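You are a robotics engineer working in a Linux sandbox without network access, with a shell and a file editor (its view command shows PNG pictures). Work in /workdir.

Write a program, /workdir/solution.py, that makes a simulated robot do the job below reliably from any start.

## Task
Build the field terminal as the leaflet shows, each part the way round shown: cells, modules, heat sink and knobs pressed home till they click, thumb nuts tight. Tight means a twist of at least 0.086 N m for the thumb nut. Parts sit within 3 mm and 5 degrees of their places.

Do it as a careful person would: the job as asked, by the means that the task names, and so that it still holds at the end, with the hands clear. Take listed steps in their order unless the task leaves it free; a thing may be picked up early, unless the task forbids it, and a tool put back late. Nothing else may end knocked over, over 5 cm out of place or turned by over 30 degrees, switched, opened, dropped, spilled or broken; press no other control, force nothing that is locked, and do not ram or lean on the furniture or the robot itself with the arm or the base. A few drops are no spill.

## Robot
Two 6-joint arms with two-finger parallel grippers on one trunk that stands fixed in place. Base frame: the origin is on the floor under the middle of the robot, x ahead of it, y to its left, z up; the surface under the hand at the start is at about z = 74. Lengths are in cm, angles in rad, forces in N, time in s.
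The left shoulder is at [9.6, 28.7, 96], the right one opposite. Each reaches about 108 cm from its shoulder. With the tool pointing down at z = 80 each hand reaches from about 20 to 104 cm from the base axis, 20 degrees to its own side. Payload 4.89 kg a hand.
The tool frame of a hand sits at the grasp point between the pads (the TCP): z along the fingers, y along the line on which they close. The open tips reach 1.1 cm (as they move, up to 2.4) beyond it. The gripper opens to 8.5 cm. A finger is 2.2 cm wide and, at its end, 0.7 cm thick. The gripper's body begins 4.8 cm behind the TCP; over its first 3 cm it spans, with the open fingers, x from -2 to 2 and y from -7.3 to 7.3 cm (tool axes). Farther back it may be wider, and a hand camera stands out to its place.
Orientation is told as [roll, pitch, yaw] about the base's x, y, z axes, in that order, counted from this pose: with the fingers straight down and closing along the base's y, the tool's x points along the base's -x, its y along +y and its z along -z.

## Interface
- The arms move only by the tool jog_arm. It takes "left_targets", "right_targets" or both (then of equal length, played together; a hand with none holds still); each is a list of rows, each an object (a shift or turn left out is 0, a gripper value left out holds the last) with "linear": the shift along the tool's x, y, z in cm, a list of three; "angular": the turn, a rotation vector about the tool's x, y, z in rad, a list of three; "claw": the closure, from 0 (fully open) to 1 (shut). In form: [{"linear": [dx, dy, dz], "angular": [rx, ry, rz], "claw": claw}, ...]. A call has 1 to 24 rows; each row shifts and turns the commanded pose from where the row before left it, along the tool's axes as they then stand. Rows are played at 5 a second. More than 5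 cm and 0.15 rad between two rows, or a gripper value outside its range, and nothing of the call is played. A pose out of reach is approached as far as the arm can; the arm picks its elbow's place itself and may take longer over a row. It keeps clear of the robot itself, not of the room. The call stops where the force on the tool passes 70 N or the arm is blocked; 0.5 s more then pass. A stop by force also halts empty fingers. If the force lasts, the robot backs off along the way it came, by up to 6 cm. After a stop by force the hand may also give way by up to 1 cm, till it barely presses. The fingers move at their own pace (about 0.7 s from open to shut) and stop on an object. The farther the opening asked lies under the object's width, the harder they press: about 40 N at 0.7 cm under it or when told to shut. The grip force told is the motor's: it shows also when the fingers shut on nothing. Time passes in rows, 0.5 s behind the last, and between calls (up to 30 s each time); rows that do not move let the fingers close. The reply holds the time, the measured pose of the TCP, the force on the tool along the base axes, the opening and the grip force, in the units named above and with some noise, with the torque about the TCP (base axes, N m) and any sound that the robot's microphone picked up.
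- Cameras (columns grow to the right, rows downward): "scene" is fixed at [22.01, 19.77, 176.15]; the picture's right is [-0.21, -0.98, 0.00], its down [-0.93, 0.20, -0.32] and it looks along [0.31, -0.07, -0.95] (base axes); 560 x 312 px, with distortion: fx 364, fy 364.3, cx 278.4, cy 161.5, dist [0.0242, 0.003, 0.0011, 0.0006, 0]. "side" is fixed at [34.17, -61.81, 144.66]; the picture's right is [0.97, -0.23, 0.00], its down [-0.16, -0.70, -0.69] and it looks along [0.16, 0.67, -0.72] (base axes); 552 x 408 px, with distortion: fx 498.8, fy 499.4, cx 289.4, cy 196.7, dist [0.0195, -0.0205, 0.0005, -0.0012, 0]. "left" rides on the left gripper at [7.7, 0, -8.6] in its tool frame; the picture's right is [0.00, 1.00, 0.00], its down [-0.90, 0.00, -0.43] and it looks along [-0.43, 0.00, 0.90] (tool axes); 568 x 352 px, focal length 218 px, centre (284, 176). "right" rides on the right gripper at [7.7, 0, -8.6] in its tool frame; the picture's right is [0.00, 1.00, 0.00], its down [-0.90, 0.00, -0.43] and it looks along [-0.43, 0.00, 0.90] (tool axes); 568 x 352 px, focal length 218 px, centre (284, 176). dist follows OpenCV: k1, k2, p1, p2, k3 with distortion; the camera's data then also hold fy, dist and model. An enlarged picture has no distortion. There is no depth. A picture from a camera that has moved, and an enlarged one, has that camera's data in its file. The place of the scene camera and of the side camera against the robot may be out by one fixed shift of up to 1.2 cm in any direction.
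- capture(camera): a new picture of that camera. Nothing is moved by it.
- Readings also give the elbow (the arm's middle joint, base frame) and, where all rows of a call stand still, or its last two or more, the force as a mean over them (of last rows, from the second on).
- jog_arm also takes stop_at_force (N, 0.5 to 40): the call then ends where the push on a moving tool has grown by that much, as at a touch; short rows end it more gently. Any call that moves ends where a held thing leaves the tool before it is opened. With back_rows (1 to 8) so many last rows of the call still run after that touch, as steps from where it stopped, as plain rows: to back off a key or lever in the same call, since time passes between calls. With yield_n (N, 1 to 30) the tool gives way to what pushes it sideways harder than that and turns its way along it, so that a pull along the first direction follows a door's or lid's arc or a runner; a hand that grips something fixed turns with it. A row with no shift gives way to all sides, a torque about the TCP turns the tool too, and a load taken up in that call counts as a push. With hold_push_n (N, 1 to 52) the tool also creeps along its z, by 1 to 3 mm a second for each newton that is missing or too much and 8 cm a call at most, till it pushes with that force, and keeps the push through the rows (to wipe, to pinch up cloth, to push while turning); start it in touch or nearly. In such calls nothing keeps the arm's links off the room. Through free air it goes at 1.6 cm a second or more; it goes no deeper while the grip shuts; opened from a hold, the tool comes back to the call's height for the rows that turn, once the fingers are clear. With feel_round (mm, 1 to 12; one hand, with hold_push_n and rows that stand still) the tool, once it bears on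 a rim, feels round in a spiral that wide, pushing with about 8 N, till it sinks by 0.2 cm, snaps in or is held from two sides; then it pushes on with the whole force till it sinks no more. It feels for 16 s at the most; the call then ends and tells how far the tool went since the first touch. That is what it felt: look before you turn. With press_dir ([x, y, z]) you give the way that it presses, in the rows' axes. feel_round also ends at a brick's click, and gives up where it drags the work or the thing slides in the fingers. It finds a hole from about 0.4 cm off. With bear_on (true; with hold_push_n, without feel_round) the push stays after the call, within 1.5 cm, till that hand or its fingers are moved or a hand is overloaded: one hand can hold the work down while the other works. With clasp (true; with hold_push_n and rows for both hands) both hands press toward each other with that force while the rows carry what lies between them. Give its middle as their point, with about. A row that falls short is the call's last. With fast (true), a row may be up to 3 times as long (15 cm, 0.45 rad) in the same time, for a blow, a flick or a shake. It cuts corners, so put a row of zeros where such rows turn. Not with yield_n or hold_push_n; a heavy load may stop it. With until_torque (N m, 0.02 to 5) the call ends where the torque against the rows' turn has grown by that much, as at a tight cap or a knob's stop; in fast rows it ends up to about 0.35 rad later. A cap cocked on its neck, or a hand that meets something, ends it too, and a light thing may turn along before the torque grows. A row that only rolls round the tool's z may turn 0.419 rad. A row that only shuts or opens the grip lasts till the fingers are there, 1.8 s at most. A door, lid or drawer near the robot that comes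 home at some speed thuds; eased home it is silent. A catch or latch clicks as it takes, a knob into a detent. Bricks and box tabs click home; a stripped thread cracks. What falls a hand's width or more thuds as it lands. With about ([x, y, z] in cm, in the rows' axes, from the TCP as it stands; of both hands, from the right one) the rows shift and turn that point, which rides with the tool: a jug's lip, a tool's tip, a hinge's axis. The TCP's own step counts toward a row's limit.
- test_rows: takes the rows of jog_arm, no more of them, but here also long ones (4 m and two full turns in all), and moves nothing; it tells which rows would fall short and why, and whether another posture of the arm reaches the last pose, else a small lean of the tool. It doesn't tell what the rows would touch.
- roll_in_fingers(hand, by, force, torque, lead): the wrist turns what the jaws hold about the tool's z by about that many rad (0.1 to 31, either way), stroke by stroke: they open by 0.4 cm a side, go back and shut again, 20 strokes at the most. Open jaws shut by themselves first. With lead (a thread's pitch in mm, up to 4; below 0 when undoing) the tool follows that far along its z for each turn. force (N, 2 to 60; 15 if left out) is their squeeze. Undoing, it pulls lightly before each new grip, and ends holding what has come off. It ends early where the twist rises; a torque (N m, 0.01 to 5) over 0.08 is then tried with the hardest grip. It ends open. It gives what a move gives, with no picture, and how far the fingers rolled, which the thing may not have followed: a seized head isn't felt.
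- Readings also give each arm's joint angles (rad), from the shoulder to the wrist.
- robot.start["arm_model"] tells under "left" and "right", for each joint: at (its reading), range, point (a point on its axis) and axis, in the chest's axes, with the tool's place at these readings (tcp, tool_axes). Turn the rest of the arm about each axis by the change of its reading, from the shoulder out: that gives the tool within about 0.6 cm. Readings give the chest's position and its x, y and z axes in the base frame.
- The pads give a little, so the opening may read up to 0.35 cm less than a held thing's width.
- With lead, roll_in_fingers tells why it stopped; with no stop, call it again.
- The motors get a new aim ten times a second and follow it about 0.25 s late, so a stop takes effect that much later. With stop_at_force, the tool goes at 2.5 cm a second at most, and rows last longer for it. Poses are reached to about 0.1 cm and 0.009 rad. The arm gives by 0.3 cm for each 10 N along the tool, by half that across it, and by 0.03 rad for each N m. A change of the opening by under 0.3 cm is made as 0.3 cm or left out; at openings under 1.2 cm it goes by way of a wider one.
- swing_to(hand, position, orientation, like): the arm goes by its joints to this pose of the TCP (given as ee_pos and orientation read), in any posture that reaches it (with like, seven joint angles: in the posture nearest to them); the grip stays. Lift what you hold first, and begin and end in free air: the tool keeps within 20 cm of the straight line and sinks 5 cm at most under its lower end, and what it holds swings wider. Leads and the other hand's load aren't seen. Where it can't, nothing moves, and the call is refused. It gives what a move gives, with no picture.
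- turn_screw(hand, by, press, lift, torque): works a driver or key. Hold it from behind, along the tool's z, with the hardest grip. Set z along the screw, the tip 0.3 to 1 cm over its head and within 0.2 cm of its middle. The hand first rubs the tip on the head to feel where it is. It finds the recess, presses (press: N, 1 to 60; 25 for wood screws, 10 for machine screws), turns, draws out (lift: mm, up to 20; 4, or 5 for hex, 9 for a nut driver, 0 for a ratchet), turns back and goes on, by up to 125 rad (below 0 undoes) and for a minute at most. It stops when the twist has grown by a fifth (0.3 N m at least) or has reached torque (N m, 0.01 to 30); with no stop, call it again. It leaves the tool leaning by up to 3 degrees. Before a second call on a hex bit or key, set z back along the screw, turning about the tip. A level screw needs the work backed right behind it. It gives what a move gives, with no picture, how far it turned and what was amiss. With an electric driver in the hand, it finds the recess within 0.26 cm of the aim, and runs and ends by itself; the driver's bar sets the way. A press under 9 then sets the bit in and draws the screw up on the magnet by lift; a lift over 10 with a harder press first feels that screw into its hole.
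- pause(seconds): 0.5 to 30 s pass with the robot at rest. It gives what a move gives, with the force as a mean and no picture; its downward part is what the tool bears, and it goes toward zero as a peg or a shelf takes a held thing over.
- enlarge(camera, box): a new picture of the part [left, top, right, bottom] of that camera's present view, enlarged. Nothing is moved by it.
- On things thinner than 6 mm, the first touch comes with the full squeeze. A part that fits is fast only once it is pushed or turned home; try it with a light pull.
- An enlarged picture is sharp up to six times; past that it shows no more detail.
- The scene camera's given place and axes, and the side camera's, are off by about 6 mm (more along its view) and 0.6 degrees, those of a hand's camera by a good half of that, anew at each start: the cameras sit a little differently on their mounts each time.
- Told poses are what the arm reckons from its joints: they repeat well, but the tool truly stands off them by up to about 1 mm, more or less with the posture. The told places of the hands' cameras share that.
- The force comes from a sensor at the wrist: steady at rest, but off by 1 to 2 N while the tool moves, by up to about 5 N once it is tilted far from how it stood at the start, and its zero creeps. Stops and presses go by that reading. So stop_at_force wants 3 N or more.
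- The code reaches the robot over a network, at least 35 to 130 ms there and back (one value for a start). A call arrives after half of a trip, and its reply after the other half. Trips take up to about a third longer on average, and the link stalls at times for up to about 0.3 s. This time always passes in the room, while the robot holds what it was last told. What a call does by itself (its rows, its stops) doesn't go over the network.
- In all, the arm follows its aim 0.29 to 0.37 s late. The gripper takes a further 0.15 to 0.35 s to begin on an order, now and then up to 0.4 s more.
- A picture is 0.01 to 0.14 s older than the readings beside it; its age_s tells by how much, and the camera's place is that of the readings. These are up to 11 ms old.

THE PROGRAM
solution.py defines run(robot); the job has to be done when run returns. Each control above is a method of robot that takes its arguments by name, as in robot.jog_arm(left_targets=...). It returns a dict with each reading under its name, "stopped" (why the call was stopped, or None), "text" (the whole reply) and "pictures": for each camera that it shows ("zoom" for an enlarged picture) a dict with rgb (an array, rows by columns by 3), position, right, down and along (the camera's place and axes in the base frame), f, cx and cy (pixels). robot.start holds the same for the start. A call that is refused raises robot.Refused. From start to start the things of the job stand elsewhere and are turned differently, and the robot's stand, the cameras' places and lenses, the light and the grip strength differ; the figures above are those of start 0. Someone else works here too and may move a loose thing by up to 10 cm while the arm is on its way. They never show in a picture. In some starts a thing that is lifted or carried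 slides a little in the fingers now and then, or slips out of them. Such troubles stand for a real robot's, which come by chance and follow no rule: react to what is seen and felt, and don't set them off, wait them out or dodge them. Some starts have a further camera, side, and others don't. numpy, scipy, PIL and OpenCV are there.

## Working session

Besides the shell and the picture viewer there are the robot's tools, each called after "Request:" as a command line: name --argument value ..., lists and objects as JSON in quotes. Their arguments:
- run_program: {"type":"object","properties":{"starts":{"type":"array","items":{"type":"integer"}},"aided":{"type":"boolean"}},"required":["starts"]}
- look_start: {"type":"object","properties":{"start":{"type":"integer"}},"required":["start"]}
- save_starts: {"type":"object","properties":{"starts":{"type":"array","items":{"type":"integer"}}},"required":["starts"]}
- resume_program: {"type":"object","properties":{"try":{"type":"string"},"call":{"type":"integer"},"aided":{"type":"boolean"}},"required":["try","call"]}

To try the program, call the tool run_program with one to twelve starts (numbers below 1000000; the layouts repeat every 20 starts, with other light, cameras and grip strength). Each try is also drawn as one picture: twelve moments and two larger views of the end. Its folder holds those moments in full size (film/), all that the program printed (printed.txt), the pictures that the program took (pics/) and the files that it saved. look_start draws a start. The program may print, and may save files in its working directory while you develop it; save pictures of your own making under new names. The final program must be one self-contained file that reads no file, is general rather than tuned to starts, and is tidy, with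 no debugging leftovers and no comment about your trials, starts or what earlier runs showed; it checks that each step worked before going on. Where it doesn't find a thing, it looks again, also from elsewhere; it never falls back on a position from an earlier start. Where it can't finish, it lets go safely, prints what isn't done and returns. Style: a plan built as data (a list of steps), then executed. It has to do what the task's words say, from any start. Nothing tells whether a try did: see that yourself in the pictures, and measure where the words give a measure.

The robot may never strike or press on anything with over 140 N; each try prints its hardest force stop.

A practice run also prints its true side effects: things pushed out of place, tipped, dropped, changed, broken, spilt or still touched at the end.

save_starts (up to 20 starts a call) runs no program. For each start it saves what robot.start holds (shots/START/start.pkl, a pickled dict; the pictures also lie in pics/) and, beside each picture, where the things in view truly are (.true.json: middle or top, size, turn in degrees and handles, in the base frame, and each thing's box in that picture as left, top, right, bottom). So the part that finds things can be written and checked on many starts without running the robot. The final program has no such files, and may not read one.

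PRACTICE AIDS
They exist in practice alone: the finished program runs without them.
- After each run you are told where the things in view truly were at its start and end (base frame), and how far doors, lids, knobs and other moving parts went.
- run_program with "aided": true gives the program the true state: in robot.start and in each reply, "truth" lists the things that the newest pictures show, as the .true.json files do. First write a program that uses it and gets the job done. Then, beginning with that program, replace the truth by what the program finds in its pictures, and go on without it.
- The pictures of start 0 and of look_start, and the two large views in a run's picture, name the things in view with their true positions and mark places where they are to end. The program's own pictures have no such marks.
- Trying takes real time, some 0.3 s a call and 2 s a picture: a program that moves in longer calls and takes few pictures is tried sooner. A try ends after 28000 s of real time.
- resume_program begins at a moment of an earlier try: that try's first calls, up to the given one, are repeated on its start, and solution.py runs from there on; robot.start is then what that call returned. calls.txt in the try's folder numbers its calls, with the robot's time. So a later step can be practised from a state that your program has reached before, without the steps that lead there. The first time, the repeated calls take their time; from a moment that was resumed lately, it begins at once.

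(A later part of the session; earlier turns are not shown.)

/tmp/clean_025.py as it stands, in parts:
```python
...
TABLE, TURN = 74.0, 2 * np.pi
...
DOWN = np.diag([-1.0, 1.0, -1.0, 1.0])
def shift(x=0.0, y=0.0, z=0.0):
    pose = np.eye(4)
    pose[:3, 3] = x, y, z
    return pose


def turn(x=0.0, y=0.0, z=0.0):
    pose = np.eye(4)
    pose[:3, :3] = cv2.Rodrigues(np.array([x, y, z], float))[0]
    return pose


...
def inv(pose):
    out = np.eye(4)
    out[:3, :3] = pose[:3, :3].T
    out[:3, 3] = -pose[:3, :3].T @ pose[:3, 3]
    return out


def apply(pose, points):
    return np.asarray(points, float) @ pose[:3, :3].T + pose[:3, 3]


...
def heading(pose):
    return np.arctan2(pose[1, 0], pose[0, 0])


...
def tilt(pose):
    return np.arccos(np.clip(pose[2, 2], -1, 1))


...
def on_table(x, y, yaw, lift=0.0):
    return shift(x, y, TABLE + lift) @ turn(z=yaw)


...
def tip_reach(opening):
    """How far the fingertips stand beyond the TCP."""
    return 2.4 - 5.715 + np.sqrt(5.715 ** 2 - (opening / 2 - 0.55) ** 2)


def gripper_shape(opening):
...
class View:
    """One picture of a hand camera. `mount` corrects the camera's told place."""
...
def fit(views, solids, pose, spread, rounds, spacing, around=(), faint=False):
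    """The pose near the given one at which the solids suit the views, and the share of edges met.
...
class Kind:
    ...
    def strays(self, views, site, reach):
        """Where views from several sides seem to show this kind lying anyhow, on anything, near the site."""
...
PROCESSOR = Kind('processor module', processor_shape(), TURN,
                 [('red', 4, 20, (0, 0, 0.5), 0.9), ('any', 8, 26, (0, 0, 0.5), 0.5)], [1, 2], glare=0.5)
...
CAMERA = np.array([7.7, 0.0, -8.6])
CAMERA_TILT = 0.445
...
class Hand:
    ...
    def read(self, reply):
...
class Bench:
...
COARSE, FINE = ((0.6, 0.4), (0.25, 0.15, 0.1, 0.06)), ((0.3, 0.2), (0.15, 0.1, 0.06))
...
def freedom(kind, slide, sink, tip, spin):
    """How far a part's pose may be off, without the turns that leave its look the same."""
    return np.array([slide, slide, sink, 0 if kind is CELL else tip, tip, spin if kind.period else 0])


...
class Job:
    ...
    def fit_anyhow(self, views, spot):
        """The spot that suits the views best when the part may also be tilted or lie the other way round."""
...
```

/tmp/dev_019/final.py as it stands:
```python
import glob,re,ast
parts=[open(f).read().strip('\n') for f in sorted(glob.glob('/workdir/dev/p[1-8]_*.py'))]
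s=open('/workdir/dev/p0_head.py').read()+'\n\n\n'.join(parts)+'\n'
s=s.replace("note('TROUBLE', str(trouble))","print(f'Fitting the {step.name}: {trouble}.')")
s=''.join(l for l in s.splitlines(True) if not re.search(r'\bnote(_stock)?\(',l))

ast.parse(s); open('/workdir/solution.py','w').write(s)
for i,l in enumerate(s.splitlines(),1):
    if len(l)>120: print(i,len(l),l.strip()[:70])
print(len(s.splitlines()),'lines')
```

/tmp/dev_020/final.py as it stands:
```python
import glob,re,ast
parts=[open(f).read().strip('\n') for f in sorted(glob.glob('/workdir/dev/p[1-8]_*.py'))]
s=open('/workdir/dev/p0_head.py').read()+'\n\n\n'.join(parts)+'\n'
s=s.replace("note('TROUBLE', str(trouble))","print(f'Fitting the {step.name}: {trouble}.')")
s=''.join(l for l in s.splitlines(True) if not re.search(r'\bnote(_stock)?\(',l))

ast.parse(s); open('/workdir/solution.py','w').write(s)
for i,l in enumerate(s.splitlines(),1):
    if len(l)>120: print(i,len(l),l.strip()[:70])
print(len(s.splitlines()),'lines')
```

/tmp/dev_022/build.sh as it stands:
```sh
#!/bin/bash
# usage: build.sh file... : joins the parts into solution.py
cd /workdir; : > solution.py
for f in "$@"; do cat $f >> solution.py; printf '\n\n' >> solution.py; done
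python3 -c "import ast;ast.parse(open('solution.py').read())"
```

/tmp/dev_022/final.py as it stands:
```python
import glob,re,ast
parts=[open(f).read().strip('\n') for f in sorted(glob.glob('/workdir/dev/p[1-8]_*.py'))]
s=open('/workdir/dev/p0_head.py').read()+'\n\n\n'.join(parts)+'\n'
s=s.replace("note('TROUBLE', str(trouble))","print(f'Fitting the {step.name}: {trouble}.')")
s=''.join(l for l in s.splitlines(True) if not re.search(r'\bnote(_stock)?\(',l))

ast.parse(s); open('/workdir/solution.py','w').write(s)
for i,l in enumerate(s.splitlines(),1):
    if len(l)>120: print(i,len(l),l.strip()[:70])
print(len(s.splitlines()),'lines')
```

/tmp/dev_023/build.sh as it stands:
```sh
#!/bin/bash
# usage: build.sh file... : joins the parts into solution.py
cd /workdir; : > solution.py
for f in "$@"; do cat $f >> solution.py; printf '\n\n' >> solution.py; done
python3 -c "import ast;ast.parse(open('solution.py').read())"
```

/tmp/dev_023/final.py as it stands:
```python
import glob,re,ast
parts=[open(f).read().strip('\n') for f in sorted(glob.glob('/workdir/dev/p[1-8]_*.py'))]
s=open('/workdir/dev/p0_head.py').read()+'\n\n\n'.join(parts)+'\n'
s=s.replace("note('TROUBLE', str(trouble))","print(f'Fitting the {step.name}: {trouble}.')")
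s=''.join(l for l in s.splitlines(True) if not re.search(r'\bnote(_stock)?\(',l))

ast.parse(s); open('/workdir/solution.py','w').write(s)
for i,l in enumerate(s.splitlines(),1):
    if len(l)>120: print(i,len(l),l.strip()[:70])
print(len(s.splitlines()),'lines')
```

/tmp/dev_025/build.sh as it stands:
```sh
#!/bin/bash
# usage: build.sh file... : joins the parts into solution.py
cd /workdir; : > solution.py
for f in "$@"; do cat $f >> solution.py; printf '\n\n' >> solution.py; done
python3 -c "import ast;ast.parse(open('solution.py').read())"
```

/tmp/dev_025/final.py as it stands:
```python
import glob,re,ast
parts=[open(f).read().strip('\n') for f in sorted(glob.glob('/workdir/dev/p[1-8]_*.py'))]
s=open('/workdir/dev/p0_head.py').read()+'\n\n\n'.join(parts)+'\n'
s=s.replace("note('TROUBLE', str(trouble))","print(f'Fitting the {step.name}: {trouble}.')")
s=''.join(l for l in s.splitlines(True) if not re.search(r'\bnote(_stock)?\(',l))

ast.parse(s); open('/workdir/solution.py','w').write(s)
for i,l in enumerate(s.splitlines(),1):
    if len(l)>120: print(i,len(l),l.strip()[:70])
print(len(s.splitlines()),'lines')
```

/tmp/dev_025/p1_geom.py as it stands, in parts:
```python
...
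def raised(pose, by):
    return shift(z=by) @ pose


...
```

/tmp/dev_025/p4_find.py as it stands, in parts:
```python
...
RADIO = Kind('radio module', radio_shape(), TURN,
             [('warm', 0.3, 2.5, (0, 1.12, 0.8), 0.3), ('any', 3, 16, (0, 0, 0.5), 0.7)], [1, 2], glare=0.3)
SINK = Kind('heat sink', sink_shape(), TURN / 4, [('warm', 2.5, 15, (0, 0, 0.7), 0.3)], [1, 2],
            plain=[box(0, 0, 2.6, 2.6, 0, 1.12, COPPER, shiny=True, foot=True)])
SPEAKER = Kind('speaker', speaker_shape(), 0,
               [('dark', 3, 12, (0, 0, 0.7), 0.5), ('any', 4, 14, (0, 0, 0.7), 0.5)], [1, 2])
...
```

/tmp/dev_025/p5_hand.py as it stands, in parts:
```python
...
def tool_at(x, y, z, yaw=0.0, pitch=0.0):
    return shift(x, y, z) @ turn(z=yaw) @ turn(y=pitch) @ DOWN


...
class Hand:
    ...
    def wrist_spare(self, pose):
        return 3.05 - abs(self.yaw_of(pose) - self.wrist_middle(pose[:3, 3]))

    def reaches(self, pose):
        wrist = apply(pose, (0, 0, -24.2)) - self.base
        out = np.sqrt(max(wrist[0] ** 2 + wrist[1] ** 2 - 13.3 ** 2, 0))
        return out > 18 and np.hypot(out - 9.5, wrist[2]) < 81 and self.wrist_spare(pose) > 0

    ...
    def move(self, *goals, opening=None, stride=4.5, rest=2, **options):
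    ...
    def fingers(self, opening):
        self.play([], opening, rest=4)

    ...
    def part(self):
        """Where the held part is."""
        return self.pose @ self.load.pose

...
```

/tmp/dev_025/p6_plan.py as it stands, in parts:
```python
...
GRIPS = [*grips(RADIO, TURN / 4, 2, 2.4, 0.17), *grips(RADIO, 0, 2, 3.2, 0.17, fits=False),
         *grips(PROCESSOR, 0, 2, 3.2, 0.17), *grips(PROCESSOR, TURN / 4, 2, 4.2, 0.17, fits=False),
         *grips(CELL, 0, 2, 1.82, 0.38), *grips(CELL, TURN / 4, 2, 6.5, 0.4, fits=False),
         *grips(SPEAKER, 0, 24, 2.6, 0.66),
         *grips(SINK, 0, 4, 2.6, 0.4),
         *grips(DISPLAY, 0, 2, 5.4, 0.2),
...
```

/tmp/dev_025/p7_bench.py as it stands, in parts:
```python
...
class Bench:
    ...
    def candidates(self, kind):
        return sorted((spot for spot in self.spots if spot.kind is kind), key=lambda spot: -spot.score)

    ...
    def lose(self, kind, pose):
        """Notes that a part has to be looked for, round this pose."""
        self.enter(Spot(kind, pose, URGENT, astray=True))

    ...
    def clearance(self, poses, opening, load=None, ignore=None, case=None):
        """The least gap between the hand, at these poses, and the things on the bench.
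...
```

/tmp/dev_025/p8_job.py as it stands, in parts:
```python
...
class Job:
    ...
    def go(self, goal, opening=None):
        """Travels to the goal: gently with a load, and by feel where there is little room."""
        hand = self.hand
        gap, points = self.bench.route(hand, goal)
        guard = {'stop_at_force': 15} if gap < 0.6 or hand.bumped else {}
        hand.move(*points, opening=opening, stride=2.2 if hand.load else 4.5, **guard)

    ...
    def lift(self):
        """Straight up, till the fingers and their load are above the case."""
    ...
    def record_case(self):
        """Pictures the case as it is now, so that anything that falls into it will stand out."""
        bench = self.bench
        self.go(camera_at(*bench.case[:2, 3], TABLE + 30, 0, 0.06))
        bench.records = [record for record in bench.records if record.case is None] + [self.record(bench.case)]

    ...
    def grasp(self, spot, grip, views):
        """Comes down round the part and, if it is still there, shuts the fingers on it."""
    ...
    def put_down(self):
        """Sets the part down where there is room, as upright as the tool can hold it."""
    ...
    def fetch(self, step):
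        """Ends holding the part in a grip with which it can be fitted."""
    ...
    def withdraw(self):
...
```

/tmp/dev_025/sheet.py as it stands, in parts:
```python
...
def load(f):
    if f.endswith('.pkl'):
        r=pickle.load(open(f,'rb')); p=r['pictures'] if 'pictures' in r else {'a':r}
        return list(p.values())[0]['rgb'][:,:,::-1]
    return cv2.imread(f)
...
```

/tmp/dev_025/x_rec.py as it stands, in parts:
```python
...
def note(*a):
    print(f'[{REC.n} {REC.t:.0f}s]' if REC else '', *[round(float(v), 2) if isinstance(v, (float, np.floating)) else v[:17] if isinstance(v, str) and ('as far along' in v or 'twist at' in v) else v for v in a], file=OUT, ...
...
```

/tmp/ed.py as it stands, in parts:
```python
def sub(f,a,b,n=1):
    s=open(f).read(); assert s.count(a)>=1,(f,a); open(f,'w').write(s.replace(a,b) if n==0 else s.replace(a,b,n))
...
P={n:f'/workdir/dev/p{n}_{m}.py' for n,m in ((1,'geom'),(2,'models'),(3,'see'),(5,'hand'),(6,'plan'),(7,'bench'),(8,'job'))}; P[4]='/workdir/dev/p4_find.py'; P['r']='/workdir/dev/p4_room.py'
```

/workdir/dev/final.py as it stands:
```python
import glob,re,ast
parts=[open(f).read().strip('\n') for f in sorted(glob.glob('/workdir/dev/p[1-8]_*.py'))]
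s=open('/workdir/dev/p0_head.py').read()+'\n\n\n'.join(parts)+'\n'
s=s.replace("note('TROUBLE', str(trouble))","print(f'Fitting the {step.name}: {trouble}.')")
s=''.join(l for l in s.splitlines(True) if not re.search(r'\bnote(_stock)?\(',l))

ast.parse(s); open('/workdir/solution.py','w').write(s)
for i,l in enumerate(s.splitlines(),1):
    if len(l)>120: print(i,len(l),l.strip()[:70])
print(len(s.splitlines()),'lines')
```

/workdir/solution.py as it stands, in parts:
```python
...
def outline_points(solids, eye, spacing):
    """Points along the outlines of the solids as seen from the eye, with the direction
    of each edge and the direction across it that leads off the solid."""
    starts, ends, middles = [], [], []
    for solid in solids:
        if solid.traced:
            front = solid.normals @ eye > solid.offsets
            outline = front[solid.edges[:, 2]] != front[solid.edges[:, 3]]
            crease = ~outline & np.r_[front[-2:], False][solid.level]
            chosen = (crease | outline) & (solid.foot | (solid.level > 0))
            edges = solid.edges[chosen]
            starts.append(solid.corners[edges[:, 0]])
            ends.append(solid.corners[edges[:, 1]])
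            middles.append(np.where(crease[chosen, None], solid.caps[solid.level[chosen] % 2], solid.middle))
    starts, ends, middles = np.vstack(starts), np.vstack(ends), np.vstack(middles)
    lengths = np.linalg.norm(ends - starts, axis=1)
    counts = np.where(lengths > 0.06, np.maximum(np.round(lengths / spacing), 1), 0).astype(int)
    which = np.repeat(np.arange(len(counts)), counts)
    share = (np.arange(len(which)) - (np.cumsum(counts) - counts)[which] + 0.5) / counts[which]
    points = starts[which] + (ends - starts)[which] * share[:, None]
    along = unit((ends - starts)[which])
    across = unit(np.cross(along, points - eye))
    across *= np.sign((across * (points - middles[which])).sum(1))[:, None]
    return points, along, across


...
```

View /tmp/a.jpg

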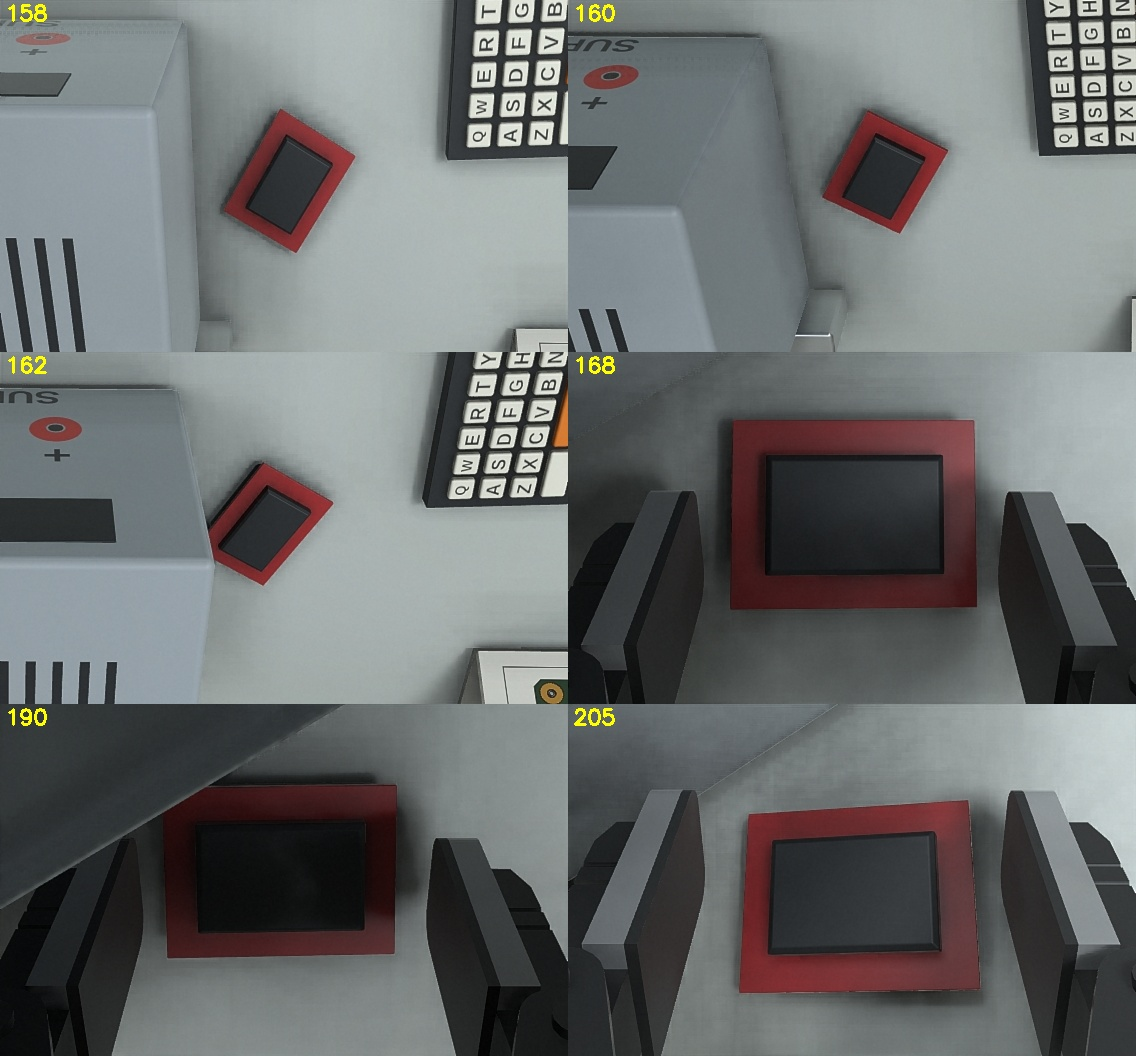

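```bash
cd /workdir && cat dev/x_flip.py dev/x_drop.py | cut -c1-170; cat > /tmp/f1.py <<'E'
import sys,json,cv2,types,numpy as np
np.set_printoptions(precision=2,suppress=True,linewidth=200)
src=open(sys.argv[1]).read()
M=types.ModuleType('new'); sys.modules['new']=M; exec(compile(src,'new','exec'),M.__dict__); globals().update({k:v for k,v in M.__dict__.items() if k[:2]!='__'})
def view(n,run='025_start101',opening=5.1):
    d=json.load(open(f'/workdir/runs/{run}/pics/{n:03d}_zoom.json')); d['rgb']=cv2.imread(f'/workdir/runs/{run}/pics/{n:03d}_zoom.png')[...,::-1].copy()
    v=View(d,np.eye(4),[]); v.tool=v.told@inv(shift(*CAMERA)@turn(y=-CAMERA_TILT)@turn(z=np.pi/2)); v.clutter=[(gripper_shape(opening),v.tool)]; return v
job=Job.__new__(Job); job.bench=Bench(); job.bench.case=on_table(66.6,2.5,-np.pi/2)
for ns,g in (((158,160,162),168),((180,183,185),190),((196,198,200),205)):
    vs=[view(n) for n in ns]
    rough=PROCESSOR.strays(vs,np.array([83.3,-32,75.5]),2.8)[:4]
    fits=[(job.fit_anyhow(vs,s),s) for s in rough]
    for f,s in fits: print(round(s.score,2),s.middle,round(tilt(s.pose),2),'->',round(f.score,2),f.middle,round(tilt(f.pose),2),round(heading(f.pose),2))
    f=max(fits,key=lambda x:x[0].score*x[1].score**.3)[0]; v=view(g)
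    pose,there=fit([v],PROCESSOR.solids,f.pose,freedom(PROCESSOR,.3,.3,.1,.1),FINE,.1,(),faint=True)
    tips=apply(v.tool,[(x,y,tip_reach(4.2)) for x in (-1.1,1.1) for y in (-2.1,2.1)])
    print(' grasp',g,round(there,2),apply(pose,PROCESSOR.middle),'tool tilt',round(tilt(v.tool@DOWN),2),'tips z',tips[:,2]-TABLE,'in part',apply(inv(f.pose),tips)[:,1:].ravel())
E
timeout 500 python3 /tmp/f1.py /tmp/clean_025.py
```

```text
# practice only: turns a knob and a nut over and looks at them, then lets two parts fall
CAP = 400
def _run(robot):
    job = Job(robot); job.prepare(); bench = job.bench
    for kind in (KNOB, NUT):
        flip = shift(*kind.middle) @ turn(x=np.pi) @ shift(*-kind.middle)
        spot = bench.candidates(kind)[0]; want = (spot.pose @ flip)[:3, 2]
        for k in range(3):
            bench.take_away(spot); found = job.examine(kind, spot.middle); note('FOUND', found.score, found.middle, tilt(found.pose))
            if found.score == 0:
                bench.vacated.append(spot); found = job.examine(kind, spot.middle); note('FOUND2', found.score, found.middle, tilt(found.pose))
            pose = found.pose if found.pose[:3, 2] @ want > 0 else found.pose @ flip
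            if k == 2: break
            spot = Spot(kind, pose, URGENT); bench.enter(spot)
            hand, grip = job.grasp_for(spot, []); job.use(hand)
            if not job.grasp(spot, grip, [], []): break
            job.put_down(); spot = bench.candidates(kind)[0]; spot.sure = False; want = spot.pose[:3, 2]
        spot = Spot(kind, on_table(*found.middle[:2], 0), URGENT, sure=True); bench.enter(spot)
        note('NOW AS UPRIGHT'); job.pick(kind); job.put_down()
    for step in (PLAN[0], PLAN[4]):
        job.record_case(); job.fetch(step); job.lift(); hand = job.hand
        job.go(shift(*(bench.case[:3, 3] - hand.aim[:3, 3]) * (1, 1, 0) * (1 if step is PLAN[0] else 0.4)) @ hand.aim)
        hand.play([shift(y=2) @ hand.aim, shift(y=4) @ hand.aim], hand.opening + 1.5, rest=3); note('DROPPED', hand.pose[:3, 3])
        job.fetch(step); job.put_down()
# practice only: lets parts fall on purpose during a carry, and leaves the nuts loose
_move = Hand.move; DROPPED = set(); STEP = [None]; RNG = [None]
_do = Job.do
def do(self, step):
    STEP[0] = step; RNG[0] = RNG[0] or np.random.default_rng(int(abs(self.bench.case[0, 3]) * 1000))
    try: _do(self, step)
    except Stuck as e:
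        note('GAVE UP', str(e)); self.withdraw(); self.bench.done.append(step)
Job.do = do
_approach = Job.approach
def approach(self, step):
    rng, hand, bench = RNG[0], self.hand, self.bench
    if step.name not in DROPPED and rng.random() < DROP_RATE:
        DROPPED.add(step.name); self.lift()
        tool = bench.case @ self.seat_for(step) @ inv(hand.load.pose)
        goal = raised(shift(*rng.uniform(-3, 3, 2)) @ tool, CARRY - TABLE - step.seat[2] + 0.5)
        poses = hand.line(hand.aim, goal, 2.2); k = max(int(len(poses) * rng.uniform(0.35, 1.0)) - 2, 1)
        tip = rng.choice([0, 0, 0.4, 0.7]) * (not step.kind.large) * rng.choice([-1, 1])
        first = raised(poses[k - 1], 2 * abs(tip)) @ turn(y=tip)
        self.go(first)
        hand.play([shift(*(p - poses[k - 1])[:3, 3]) @ first for p in poses[k:k + 3]] or [first], hand.opening + 1.5, rest=3)
        note('DROPPED', hand.pose[:3, 3], tip)
        raise Trouble('dropped on purpose')
    return _approach(self, step)
Job.approach = approach
DROP_RATE = 0.6
def screw(self, step): self.release(0.8)
Job.screw = screw
_inspect = Job.inspect
Job.inspect = lambda self, step: None if step.finish == 'screw' else _inspect(self, step)
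0.94 [ 82.62 -31.39  74.58] 3.14 -> 0.8 [ 82.59 -31.39  74.68] 2.88 -0.53
0.73 [ 82.19 -31.3   74.81] 1.57 -> 0.44 [ 82.41 -30.72  75.44] 0.94 -2.12
0.68 [ 82.76 -31.31  74.9 ] 1.57 -> 0.5 [ 82.53 -31.36  74.82] 0.05 2.62
0.66 [ 81.16 -31.86  76.51] 1.57 -> 0.46 [ 81.37 -31.83  76.19] 1.44 1.97
 grasp 168 0.94 [ 82.54 -31.32  74.84] tool tilt 0.53 tips z [0.15 0.29 1.26 1.4 ] in part [-1.09  1.33 -1.17  1.21  0.45 -0.24  0.37 -0.37]
0.95 [ 82.57 -31.38  74.68] 3.14 -> 0.83 [ 82.37 -31.53  75.18] 3.09 -0.54
0.73 [ 81.54 -31.03  75.61] 1.57 -> 0.71 [ 81.8  -31.26  75.78] 2.35 -2.4
0.68 [ 82.81 -31.33  74.85] 1.57 -> 0.5 [ 82.51 -31.39  74.89] 0.05 2.62
0.65 [ 81.87 -30.37  75.76] 1.57 -> 0.66 [ 81.89 -31.35  75.33] 2.88 1.04
 grasp 190 0.6 [ 82.49 -31.51  75.23] tool tilt 0.29 tips z [0.66 0.78 1.3  1.41] in part [-1.32  0.96 -1.3   0.8   0.82  0.43  0.84  0.27]
0.93 [ 82.78 -31.53  74.68] 3.14 -> 0.82 [ 82.59 -31.67  75.25] 2.94 -0.55
0.74 [ 81.94 -31.3   75.2 ] 1.57 -> 0.71 [ 82.   -31.4   75.79] 2.38 -2.33
0.72 [ 81.31 -31.41  76.01] 1.57 -> 0.7 [ 81.99 -31.41  75.79] 2.37 -2.33
0.67 [ 82.95 -31.44  75.  ] 1.57 -> 0.45 [ 82.69 -31.57  75.07] 0.09 2.59
 grasp 205 0.72 [ 82.44 -31.87  75.26] tool tilt 0.87 tips z [1.36 0.43 2.98 2.05] in part [-0.11  0.73 -0.1   0.81  1.35 -0.91  1.36 -0.84]
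```

```bash
cd /workdir && cat > /tmp/e26.py <<'E'
exec(open('/tmp/ed.py').read())
sub(P[1],"""        if solid.traced:
            front = solid.normals @ eye > solid.offsets
""","""        front = solid.normals @ eye > solid.offsets
        overturned = front[-2]
        if solid.traced or overturned:
""")
sub(P[1],"(solid.foot | (solid.level > 0))","(solid.foot | overturned | (solid.level > 0))")
sub(P[1],"""    colour only hides what lies behind it. `traced` and `foot` tell which edges are looked for.\"\"\"""","""    colour only hides what lies behind it. `traced` and `foot` tell which edges are looked for from above.\"\"\"""")
E
python3 /tmp/e26.py && python3 dev/final.py && timeout 500 python3 /tmp/f1.py solution.py
```

```text
1956 lines
0.94 [ 82.62 -31.39  74.58] 3.14 -> 0.76 [ 82.59 -31.38  74.65] 3.14 2.61
0.73 [ 82.19 -31.3   74.81] 1.57 -> 0.3 [ 82.27 -31.23  75.34] 0.52 -2.35
0.68 [ 82.76 -31.31  74.9 ] 1.57 -> 0.44 [ 82.5  -31.39  75.03] 0.24 2.57
0.66 [ 81.16 -31.86  76.51] 1.57 -> 0.46 [ 81.37 -31.83  76.19] 1.44 1.97
 grasp 168 0.95 [ 82.41 -31.17  74.5 ] tool tilt 0.53 tips z [0.15 0.29 1.26 1.4 ] in part [ 1.28  0.99  1.28  0.85 -0.61 -0.13 -0.61 -0.27]
0.95 [ 82.57 -31.38  74.68] 3.14 -> 0.8 [ 82.57 -31.4   74.7 ] 3.14 2.61
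0.73 [ 81.54 -31.03  75.61] 1.57 -> 0.53 [ 81.74 -31.34  75.9 ] 2.3 -2.34
0.68 [ 82.81 -31.33  74.85] 1.57 -> 0.37 [ 82.58 -31.52  74.99] 0.46 2.61
0.65 [ 81.87 -30.37  75.76] 1.57 -> 0.49 [ 81.9  -31.12  75.72] 2.45 -2.36
 grasp 190 0.82 [ 82.44 -31.15  74.47] tool tilt 0.29 tips z [0.66 0.78 1.3  1.41] in part [ 1.06  0.52  1.09  0.4  -1.04 -0.12 -1.02 -0.24]
0.93 [ 82.78 -31.53  74.68] 3.14 -> 0.8 [ 82.76 -31.53  74.75] 3.14 2.6
0.74 [ 81.94 -31.3   75.2 ] 1.57 -> 0.51 [ 82.07 -31.28  75.93] 2.46 -2.35
0.72 [ 81.31 -31.41  76.01] 1.57 -> 0.54 [ 81.92 -31.47  75.92] 2.31 -2.36
0.67 [ 82.95 -31.44  75.  ] 1.57 -> 0.46 [ 82.71 -31.56  75.05] 0.09 2.59
 grasp 205 0.96 [ 82.68 -31.36  74.4 ] tool tilt 0.87 tips z [1.36 0.43 2.98 2.05] in part [-0.1  -0.14 -0.09  0.8  -1.55 -1.76 -1.53 -0.82]
```

```bash
cd /workdir && cat > dev/x_turn.py <<'E'
# practice only: turns four parts over on the bench before they are fitted, and skips the others
CAP = 900
_do = Job.do
def overturn(self, step):
    bench, kind = self.bench, step.kind
    self.record_case(); self.fetch(step); self.put_down()
    spot, hand = bench.candidates(kind)[0], self.hand
    def poses(grip):
        tool = spot.pose @ grip.pose()
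        return tool, tool_at(*spot.pose[:2, 3], TABLE + 4.5, heading(spot.pose) + grip.turn, 1.2)
    def merit(grip):
        a, b = poses(grip)
        return (hand.reaches(a) and hand.reaches(b) and min(hand.wrist_spare(a), hand.wrist_spare(b)) > 0.4) * 10 + min(bench.clearance([a, b], grip.width + 1.4, ignore=spot), 2) + 0.1 * abs(np.sin(heading(spot.pose) + grip.turn))
    grip = max((replace(g, lean=-0.85, fits=False) for g in GRIPS if g.kind is kind), key=merit)
    note('OVERTURN', merit(grip))
    if self.grasp(spot, grip, []):
        self.lift(); self.go(raised(poses(grip)[1], 5)); hand.move(poses(grip)[1], stride=1.5)
        pose, hand.load = hand.part(), None
        hand.fingers(grip.width + 2.5); bench.lose(kind, pose); note('DROPPED', pose[:3, 3], tilt(pose))
        hand.move(raised(hand.aim, 8))
def do(self, step):
    if step.kind not in (RADIO, PROCESSOR, SPEAKER, SINK):
        return
    try: overturn(self, step)
    except Trouble as t: note('OVERTURN FAILED', str(t))
    try: _do(self, step)
    except Stuck as e:
        note('GAVE UP', str(e)); self.withdraw()
Job.do = do
E
bash dev/build.sh dev/p[1-8]_*.py dev/x_rec.py dev/x_turn.py
```

```text
(no output)
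```

Request:
run_program --starts '[80,84,86,87,91,93]'

```text
start 80: the program ran to its end; ended at 1017 s after 478 calls; force stops 0; side effects: none; picture: runs/026_start80/film.png
truly, at the start (base frame, cm): terminal case middle [58.5, 5.5, 76.6], turned -90.0 degrees; round speaker middle [46.9, -14.9, 74.6], turned -105.0 degrees; keyboard unit middle [61.6, -11.0, 74.5], turned -99.0 degrees; display unit middle [40.6, -5.3, 74.4], turned -166.0 degrees; face plate middle [60.7, 26.3, 75.5], turned -87.0 degrees; battery cell middle [52.9, -8.3, 74.9], turned -75.0 degrees; battery cell middle [41.6, 15.0, 74.9], turned 43.0 degrees; processor module middle [74.0, -7.8, 74.5], turned -110.0 degrees; heat sink middle [70.8, -25.4, 74.6], turned 144.0 degrees; radio module middle [74.1, -19.2, 74.5], turned -80.0 degrees; thumb nut middle [82.3, 31.1, 74.5], turned 59.0 degrees; thumb nut middle [43.7, 25.8, 74.5], turned -79.0 degrees; thumb nut middle [65.2, 43.3, 74.5], turned -82.0 degrees; thumb nut middle [71.3, 2.2, 74.5], turned -48.0 degrees; encoder knob middle [71.8, -1.9, 74.7], turned 62.0 degrees; encoder knob middle [72.5, 12.8, 74.7], turned -3.0 degrees
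truly, at the end (base frame, cm): terminal case middle [58.5, 5.5, 76.6], turned -90.0 degrees; round speaker middle [58.8, 5.5, 75.2], turned -98.0 degrees; keyboard unit middle [61.6, -11.0, 74.5], turned -99.0 degrees; display unit middle [40.6, -5.3, 74.4], turned -166.0 degrees; face plate middle [60.7, 26.3, 75.5], turned -87.0 degrees; battery cell middle [52.9, -8.3, 74.9], turned -75.0 degrees; battery cell middle [41.6, 15.0, 74.9], turned 43.0 degrees; processor module middle [63.3, 7.8, 75.1], turned -90.0 degrees; heat sink middle [63.3, 7.5, 76.0], turned 180.0 degrees; radio module middle [63.3, 2.7, 75.1], turned -91.0 degrees; thumb nut middle [82.3, 31.1, 74.5], turned 59.0 degrees; thumb nut middle [43.7, 25.8, 74.5], turned -79.0 degrees; thumb nut middle [65.2, 43.3, 74.5], turned -82.0 degrees; thumb nut middle [71.3, 2.2, 74.5], turned -48.0 degrees; encoder knob middle [71.8, -1.9, 74.7], turned 62.0 degrees; encoder knob middle [72.5, 12.8, 74.7], turned -3.0 degrees
Not done: front cell, back cell, display, keyboard, face plate, knob 1, knob 2, thumb nut 1, thumb nut 2, thumb nut 3, thumb nut 4

start 84: the program ran to its end; ended at 870 s after 431 calls; force stops 0; side effects: none; picture: runs/026_start84/film.png
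truly, at the start (base frame, cm): terminal case middle [65.4, -8.4, 76.6], turned 88.0 degrees; round speaker middle [87.5, -34.7, 74.6], turned -90.0 degrees; keyboard unit middle [36.7, -13.8, 74.5], turned 23.0 degrees; display unit middle [57.9, -19.7, 74.4], turned 0.0 degrees; face plate middle [60.8, 11.9, 75.5], turned -90.0 degrees; battery cell middle [52.0, -45.4, 74.9], turned -81.0 degrees; battery cell middle [69.8, -21.7, 74.9], turned 43.0 degrees; processor module middle [39.2, -35.4, 74.5], turned -104.0 degrees; heat sink middle [57.4, -44.8, 74.6], turned 102.0 degrees; radio module middle [39.0, -22.9, 74.5], turned -175.0 degrees; thumb nut middle [48.6, 15.3, 74.5], turned -69.0 degrees; thumb nut middle [49.6, -3.0, 74.5], turned 52.0 degrees; thumb nut middle [57.6, 26.1, 74.5], turned -1.0 degrees; thumb nut middle [78.7, 27.6, 74.5], turned 56.0 degrees; encoder knob middle [42.9, 13.5, 74.7], turned -104.0 degrees; encoder knob middle [73.3, 23.4, 74.7], turned 166.0 degrees
truly, at the end (base frame, cm): terminal case middle [65.4, -8.4, 76.6], turned 88.0 degrees; round speaker middle [65.0, -8.4, 75.2], turned -48.0 degrees; keyboard unit middle [36.7, -13.8, 74.5], turned 23.0 degrees; display unit middle [57.9, -19.7, 74.4], turned 0.0 degrees; face plate middle [60.8, 11.9, 75.5], turned -90.0 degrees; battery cell middle [52.0, -45.4, 74.9], turned -81.0 degrees; battery cell middle [69.8, -21.7, 74.9], turned 43.0 degrees; processor module middle [60.5, -10.5, 75.1], turned 87.0 degrees; heat sink middle [60.5, -10.2, 76.0], turned 178.0 degrees; radio module middle [60.7, -5.4, 75.1], turned 89.0 degrees; thumb nut middle [48.6, 15.3, 74.5], turned -69.0 degrees; thumb nut middle [49.6, -3.0, 74.5], turned 52.0 degrees; thumb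 nut middle [57.6, 26.1, 74.5], turned -1.0 degrees; thumb nut middle [78.7, 27.6, 74.5], turned 56.0 degrees; encoder knob middle [42.9, 13.5, 74.7], turned -104.0 degrees; encoder knob middle [73.3, 23.4, 74.7], turned 166.0 degrees
Not done: front cell, back cell, display, keyboard, face plate, knob 1, knob 2, thumb nut 1, thumb nut 2, thumb nut 3, thumb nut 4

start 86: the program ran to its end; ended at 1512 s after 504 calls; force stops 2, the hardest at 132 N; side effects: pressed on assembly with the arm or base; picture: runs/026_start86/film.png
truly, at the start (base frame, cm): terminal case middle [56.5, 1.7, 76.6], turned -84.0 degrees; round speaker middle [47.0, -36.2, 74.6], turned -1.0 degrees; keyboard unit middle [35.5, -14.0, 74.5], turned 81.0 degrees; display unit middle [58.3, -15.5, 74.4], turned 26.0 degrees; face plate middle [62.4, 18.7, 75.5], turned -100.0 degrees; battery cell middle [73.0, -5.5, 74.9], turned 179.0 degrees; battery cell middle [48.8, -17.0, 74.9], turned -100.0 degrees; processor module middle [65.8, -24.8, 74.5], turned 16.0 degrees; heat sink middle [70.7, -10.8, 74.6], turned -35.0 degrees; radio module middle [69.3, -19.2, 74.5], turned 102.0 degrees; thumb nut middle [78.0, 30.6, 74.5], turned 107.0 degrees; thumb nut middle [75.0, 6.9, 74.5], turned -170.0 degrees; thumb nut middle [55.6, 34.1, 74.5], turned -59.0 degrees; thumb nut middle [76.3, 0.5, 74.5], turned -171.0 degrees; encoder knob middle [49.0, 14.1, 74.7], turned 24.0 degrees; encoder knob middle [42.1, 26.9, 74.7], turned -127.0 degrees
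truly, at the end (base frame, cm): terminal case middle [56.6, 1.7, 76.6], turned -84.0 degrees; round speaker middle [56.9, 1.7, 75.2], turned -120.0 degrees; keyboard unit middle [35.5, -14.0, 74.5], turned 81.0 degrees; display unit middle [58.3, -15.5, 74.4], turned 26.0 degrees; face plate middle [62.4, 18.7, 75.5], turned -100.0 degrees; battery cell middle [73.0, -5.5, 74.9], turned 179.0 degrees; battery cell middle [48.8, -17.0, 74.9], turned -100.0 degrees; processor module middle [61.1, 4.5, 75.1], turned -84.0 degrees; heat sink middle [61.1, 4.2, 76.0], turned -84.0 degrees; radio module middle [61.6, -0.6, 75.1], turned -84.0 degrees; thumb nut middle [78.0, 30.6, 74.5], turned 107.0 degrees; thumb nut middle [75.0, 6.9, 74.5], turned -170.0 degrees; thumb nut middle [55.6, 34.1, 74.5], turned -59.0 degrees; thumb nut middle [76.3, 0.5, 74.5], turned -171.0 degrees; encoder knob middle [49.0, 14.1, 74.7], turned 24.0 degrees; encoder knob middle [42.1, 26.9, 74.7], turned -127.0 degrees
Not done: front cell, back cell, display, keyboard, face plate, knob 1, knob 2, thumb nut 1, thumb nut 2, thumb nut 3, thumb nut 4

start 87: the program ran to its end; ended at 816 s after 416 calls; force stops 0; side effects: none; picture: runs/026_start87/film.png
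truly, at the start (base frame, cm): terminal case middle [61.8, 7.6, 76.6], turned -88.0 degrees; round speaker middle [37.6, -20.8, 74.6], turned 147.0 degrees; keyboard unit middle [46.0, 1.0, 74.5], turned 74.0 degrees; display unit middle [70.7, -12.8, 74.4], turned -95.0 degrees; face plate middle [63.8, 23.0, 75.5], turned -88.0 degrees; battery cell middle [56.5, -16.0, 74.9], turned -25.0 degrees; battery cell middle [45.0, -13.7, 74.9], turned -150.0 degrees; processor module middle [84.9, -22.3, 74.5], turned 52.0 degrees; heat sink middle [69.9, -23.6, 74.6], turned -45.0 degrees; radio module middle [62.8, -6.5, 74.5], turned -157.0 degrees; thumb nut middle [57.4, 32.7, 74.5], turned 57.0 degrees; thumb nut middle [88.9, 31.0, 74.5], turned -175.0 degrees; thumb nut middle [74.4, -2.9, 74.5], turned -79.0 degrees; thumb nut middle [51.0, 26.9, 74.5], turned -37.0 degrees; encoder knob middle [76.4, 19.0, 74.7], turned -131.0 degrees; encoder knob middle [42.7, 16.1, 74.7], turned -13.0 degrees
truly, at the end (base frame, cm): terminal case middle [61.8, 7.6, 76.6], turned -88.0 degrees; round speaker middle [62.2, 7.6, 75.2], turned 149.0 degrees; keyboard unit middle [46.0, 1.0, 74.5], turned 74.0 degrees; display unit middle [70.7, -12.8, 74.4], turned -95.0 degrees; face plate middle [63.8, 23.0, 75.5], turned -88.0 degrees; battery cell middle [56.3, -16.4, 74.9], turned -25.0 degrees; battery cell middle [45.0, -13.7, 74.9], turned -150.0 degrees; processor module middle [66.5, 10.1, 75.1], turned -88.0 degrees; heat sink middle [66.6, 9.8, 76.0], turned -88.0 degrees; radio module middle [66.7, 5.0, 75.1], turned -88.0 degrees; thumb nut middle [57.4, 32.7, 74.5], turned 57.0 degrees; thumb nut middle [88.9, 31.0, 74.5], turned -175.0 degrees; thumb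 nut middle [74.4, -2.9, 74.5], turned -79.0 degrees; thumb nut middle [51.0, 26.9, 74.5], turned -37.0 degrees; encoder knob middle [76.4, 19.0, 74.7], turned -131.0 degrees; encoder knob middle [42.7, 16.1, 74.7], turned -13.0 degrees
Not done: front cell, back cell, display, keyboard, face plate, knob 1, knob 2, thumb nut 1, thumb nut 2, thumb nut 3, thumb nut 4

start 91: the program ran to its end; ended at 1074 s after 421 calls; force stops 0; side effects: none; picture: runs/026_start91/film.png
truly, at the start (base frame, cm): terminal case middle [54.9, -3.1, 76.6], turned 92.0 degrees; round speaker middle [79.4, -25.1, 74.6], turned 176.0 degrees; keyboard unit middle [53.7, -19.4, 74.5], turned -85.0 degrees; display unit middle [35.6, -20.5, 74.4], turned 75.0 degrees; face plate middle [61.8, 13.5, 75.5], turned -97.0 degrees; battery cell middle [46.9, -16.3, 74.9], turned 92.0 degrees; battery cell middle [70.5, -17.3, 74.9], turned -67.0 degrees; processor module middle [73.4, -27.4, 74.5], turned -148.0 degrees; heat sink middle [78.9, -9.7, 74.6], turned 30.0 degrees; radio module middle [78.5, -15.8, 74.5], turned 47.0 degrees; thumb nut middle [43.9, 7.1, 74.5], turned 61.0 degrees; thumb nut middle [70.0, 37.2, 74.5], turned -87.0 degrees; thumb nut middle [73.0, -4.9, 74.5], turned 88.0 degrees; thumb nut middle [56.6, 25.4, 74.5], turned 6.0 degrees; encoder knob middle [76.9, 12.7, 74.7], turned -93.0 degrees; encoder knob middle [60.6, 25.1, 74.7], turned 179.0 degrees
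truly, at the end (base frame, cm): terminal case middle [54.9, -3.1, 76.6], turned 92.0 degrees; round speaker middle [54.6, -3.1, 75.2], turned 119.0 degrees; keyboard unit middle [53.7, -19.4, 74.5], turned -85.0 degrees; display unit middle [35.6, -20.5, 74.4], turned 75.0 degrees; face plate middle [61.8, 13.5, 75.5], turned -97.0 degrees; battery cell middle [46.9, -16.3, 74.9], turned 92.0 degrees; battery cell middle [74.0, -15.6, 74.9], turned -64.0 degrees; processor module middle [50.2, -5.6, 75.1], turned 92.0 degrees; heat sink middle [50.2, -5.3, 76.0], turned 92.0 degrees; radio module middle [50.0, -0.5, 75.1], turned 93.0 degrees; thumb nut middle [43.9, 7.1, 74.5], turned 61.0 degrees; thumb nut middle [70.0, 37.2, 74.5], turned -87.0 degrees; thumb nut middle [73.0, -4.9, 74.5], turned 88.0 degrees; thumb nut middle [56.6, 25.4, 74.5], turned 6.0 degrees; encoder knob middle [76.9, 12.7, 74.7], turned -93.0 degrees; encoder knob middle [60.6, 25.1, 74.7], turned 179.0 degrees
Not done: front cell, back cell, display, keyboard, face plate, knob 1, knob 2, thumb nut 1, thumb nut 2, thumb nut 3, thumb nut 4

start 93: the program ran to its end; ended at 1352 s after 522 calls; force stops 0; side effects: none; picture: runs/026_start93/film.png
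truly, at the start (base frame, cm): terminal case middle [68.5, 1.3, 76.6], turned -90.0 degrees; round speaker middle [78.5, -27.8, 74.6], turned 75.0 degrees; keyboard unit middle [46.6, -1.4, 74.5], turned 91.0 degrees; display unit middle [73.8, -16.5, 74.4], turned -73.0 degrees; face plate middle [71.1, 18.3, 75.5], turned -94.0 degrees; battery cell middle [86.7, -24.4, 74.9], turned 56.0 degrees; battery cell middle [54.8, -32.9, 74.9], turned -165.0 degrees; processor module middle [58.3, -12.9, 74.5], turned 8.0 degrees; heat sink middle [83.9, -5.0, 74.6], turned 142.0 degrees; radio module middle [50.0, -24.4, 74.5], turned -114.0 degrees; thumb nut middle [43.4, 8.7, 74.5], turned 13.0 degrees; thumb nut middle [83.3, 27.0, 74.5], turned -131.0 degrees; thumb nut middle [42.2, 19.7, 74.5], turned -135.0 degrees; thumb nut middle [53.7, -1.0, 74.5], turned -30.0 degrees; encoder knob middle [56.8, 9.0, 74.7], turned 64.0 degrees; encoder knob middle [52.9, 24.9, 74.7], turned -9.0 degrees
truly, at the end (base frame, cm): terminal case middle [68.5, 1.3, 76.6], turned -90.0 degrees; round speaker middle [68.8, 1.4, 75.2], turned -90.0 degrees; keyboard unit middle [46.6, -1.4, 74.5], turned 91.0 degrees; display unit middle [73.8, -16.5, 74.4], turned -73.0 degrees; face plate middle [71.1, 18.3, 75.5], turned -94.0 degrees; battery cell middle [86.7, -24.4, 74.9], turned 56.0 degrees; battery cell middle [54.8, -32.9, 74.9], turned -165.0 degrees; processor module middle [73.3, 3.6, 75.1], turned -90.0 degrees; heat sink middle [73.3, 3.3, 76.0], turned -90.0 degrees; radio module middle [73.3, -1.5, 75.1], turned -90.0 degrees; thumb nut middle [43.4, 8.7, 74.5], turned 13.0 degrees; thumb nut middle [83.3, 27.0, 74.5], turned -131.0 degrees; thumb nut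 middle [42.2, 19.7, 74.5], turned -135.0 degrees; thumb nut middle [53.7, -1.0, 74.5], turned -30.0 degrees; encoder knob middle [56.8, 9.0, 74.7], turned 64.0 degrees; encoder knob middle [52.9, 24.9, 74.7], turned -9.0 degrees
Not done: front cell, back cell, display, keyboard, face plate, knob 1, knob 2, thumb nut 1, thumb nut 2, thumb nut 3, thumb nut 4
```

```bash
cd /workdir && for s in 80 84 86 87 91 93; do echo "--$s"; grep -E "=====|OVERTURN F|DROPPED|located|put down|TROUBLE|STOP|shut|touched on" runs/026_start$s/notes.txt | sed -E 's/\[[0-9]+ [0-9]+s\] +//; s/located ([0-9.]+) \[.*\] ([0-9.]+) (True|False)/L\1@\2/; s/put down \[.*\] ([0-9.]+) (.*)/P\1/; s/shut ([0-9.]+) .*/s\1/; s/DROPPED.*/DROP/; s/touched on.*/touch/; s/===== //; s/stopped in row [0-9]+ \(right hand\)://; s/; the comm.*//' | cut -c1-70 | tr '\n' ' '; echo; done; grep -B14 -A6 "STOP" runs/026_start86/notes.txt | grep -v stray | cut -c1-220 | head -70
```

```text
--80
s2.41 P0.0 s2.41 DROP radio module L0.95@3.12 s2.41 P1.43 L0.94@0.01 s2.41 s3.26 P0.0 s3.18 DROP processor module L0.92@3.12 s4.22 P1.44 L0.93@0.01 s3.18 s2.55 P0.0 s2.59 DROP speaker L0.99@0.01 s2.55 s2.59 P0.0 s2.59 P0.0 s2.59 DROP heat sink L0.79@3.01 s2.59 P1.42 L0.72@1.56 s2.59 P0.03 L0.79@3.04 s2.59 P1.22 L0.73@1.6 s2.59 P0.0 L0.88@0.05 s2.59 
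--84
s2.4 P0.0 s2.4 DROP radio module L0.71@0.03 s2.4 s3.2 P0.0 s3.2 DROP processor module L0.68@3.13 s3.2 P1.44 L0.6@0.04 s3.2 s2.6 P0.0 s2.56 DROP speaker L0.71@3.08 s2.6 P1.44 L0.67@1.6 s2.6 P0.01 L0.65@0.11 s2.56 s2.6 P0.01 s2.6 DROP heat sink L0.63@0.24 s2.6 P0.01 s2.6 
--86
s2.4 P0.0 s3.19 DROP radio module L0.92@0.02 s2.4 s3.19 P0.01 s4.2 STOP  the force on the tool passed its limit at 118 N (the readings ar DROP processor module STOP  the force on the tool passed its limit at 132 N (the readings ar TROUBLE the right arm was stopped:  the force on the tool passed its l processor module TROUBLE the right arm was processor module STOP  the arm was blocked (forearm on something outside) TROUBLE the right arm was stopped:  the arm was blocked (forearm on so processor module L0.96@3.13 s3.19 P1.43 L0.91@0.01 s3.19 s2.6 P0.0 s2.6 DROP speaker L0.99@0.02 s2.6 s2.6 P0.0 s2.6 DROP heat sink L0.77@3.06 s2.6 P1.53 L0.6@1.62 s1.65 L0.6@1.56 L0.51@1.56 s2.6 P0.01 L0.72@3.05 s2.64 P1.54 L0.62@1.61 s1.65 L0.58@1.56 s2.6 P0.15 L0.78@1.58 s2.6 P0.08 L0.82@0.01 s2.6 
--87
s2.4 P0.0 s2.4 DROP radio module L0.94@0.01 s2.4 s4.2 P0.0 s3.2 P0.0 s3.2 DROP processor module L0.97@3.13 s3.2 P1.44 L0.91@0.01 s3.2 TROUBLE the processor module is not in the fingers as it should be processor module P0.08 s3.2 s2.57 P0.01 s1.56 speaker s2.6 s2.6 STOP  the held thing left the tool P0.0 heat sink L0.88@0.01 s2.6 TROUBLE the heat sink is not in the fingers as it should be heat sink P0.0 s2.6 
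--91
s2.4 P0.0 s3.21 DROP radio module L0.91@3.12 s3.21 P1.45 L0.93@1.78 s3.21 P0.19 L0.91@0.01 s2.4 s3.21 P0.0 s3.21 STOP  the arm was blocked (forearm on something outside) OVERTURN FAILED the right arm was stopped:  the arm was blocked (forea processor module P0.01 s3.21 s2.59 P0.0 s2.57 DROP speaker L0.95@0.04 s2.57 s2.59 P0.0 s2.59 DROP heat sink L0.83@3.05 s2.59 P1.43 L0.81@1.55 s2.59 P0.01 L0.86@0.01 s2.59 
--93
s2.42 P0.0 s3.2 DROP radio module L0.95@3.13 s1.4 L0.83@3.11 s2.42 P1.48 L0.96@3.14 s2.18 L0.84@3.12 s3.2 P1.7 L0.88@3.12 s2.42 P1.44 L0.95@3.1 s2.42 P1.43 L0.93@0.01 s2.42 s3.2 P0.0 s3.2 DROP processor module L0.96@3.13 s3.2 P1.43 L0.93@0.01 s3.2 s2.57 P0.0 s2.61 STOP  the arm was blocked (forearm on something outside) OVERTURN FAILED the right arm was stopped:  the arm was blocked (forea speaker P0.0 s2.61 s2.61 P0.0 s2.61 DROP heat sink L0.73@1.58 s2.61 P0.05 L0.75@3.01 s2.61 P1.68 L0.8@1.58 s2.61 P0.01 L0.93@0.02 s2.61 
[151 269s]   seated [-0.01  0.01 -0.04  0.02  0.01 -0.  ] 0.99
[154 277s]   grasp [ 65.87 -24.8   74.48] 0.0 ('right', 0.0, 0, 0, 0, 0.0, 2.4)
[156 280s]   nearby [(0.95, 65.9, -24.9)]
[157 280s]   close look [-0.03 -0.04 -0.   -0.    0.   -0.01] 0.95
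[161 288s]   at grasp [-0.    0.01  0.01 -0.   -0.   -0.  ] tool [-0.01  0.02  0.02] 0.89
[162 290s]   shut 3.19 25.7 [0.6 0.5 0.5]
[163 290s]   load [0.01 0.01 0.  ]/0.98 [ 0.01  0.01 -0.01]/0.99 [ 0.02  0.02 -0.01]/0.99 [ 0.01 -0.01 -0.  ]
[163 290s]   slide [-0.01  0.01 -0.  ]
[167 304s]   put down [ 55.54 -35.02  74.  ] 0.01 -0.0
[169 309s] OVERTURN 12.1
[173 320s]   at grasp [-0.02  0.24  0.   -0.   -0.    0.01] tool [-0.03  0.01  0.03] 0.87
[174 322s]   shut 4.2 27.2 [-0.5  1.5 -2.4]
[175 322s]   load [-0.06  0.05  0.02]/0.87 [-0.05 -0.02  0.03]/0.86 [-0.17  0.08  0.  ]/0.53 [-0.    0.02  0.07]
[175 322s]   slide [-0.04  0.06  0.02]
[179 336s]    STOP stopped in row 4 (right hand): the force on the tool passed its limit at 118 N (the readings are from after the stop); t
[179 336s] DROPPED [ 56.22 -37.65  78.62] 2.04
[180 338s] ===== processor module
[181 339s]    STOP stopped in row 1 (right hand): the force on the tool passed its limit at 132 N (the readings are from after the stop); t
[181 339s] TROUBLE the right arm was stopped: stopped in row 1 (right hand): the force on the tool passed its limit at 132 N (the readings are from after the stop); the commanded pose is now the measured one
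[181 339s] ===== processor module
[182 340s] TROUBLE the right arm was
[182 340s] ===== processor module
[183 341s]    STOP stopped in row 1 (right hand): the arm was blocked (forearm on something outside); the commanded pose is now the measure
[183 341s] TROUBLE the right arm was stopped: stopped in row 1 (right hand): the arm was blocked (forearm on something outside); the commanded pose is now the measured one
[183 341s] ===== processor module
[186 354s]   changes False [(56.4, -35.4, 0.78), (59.0, -13.8, 0.43), (58.5, -27.0, 0.42), (77.8, -45.0, 0.17), (53.6, -25.0, 0.13)]
```

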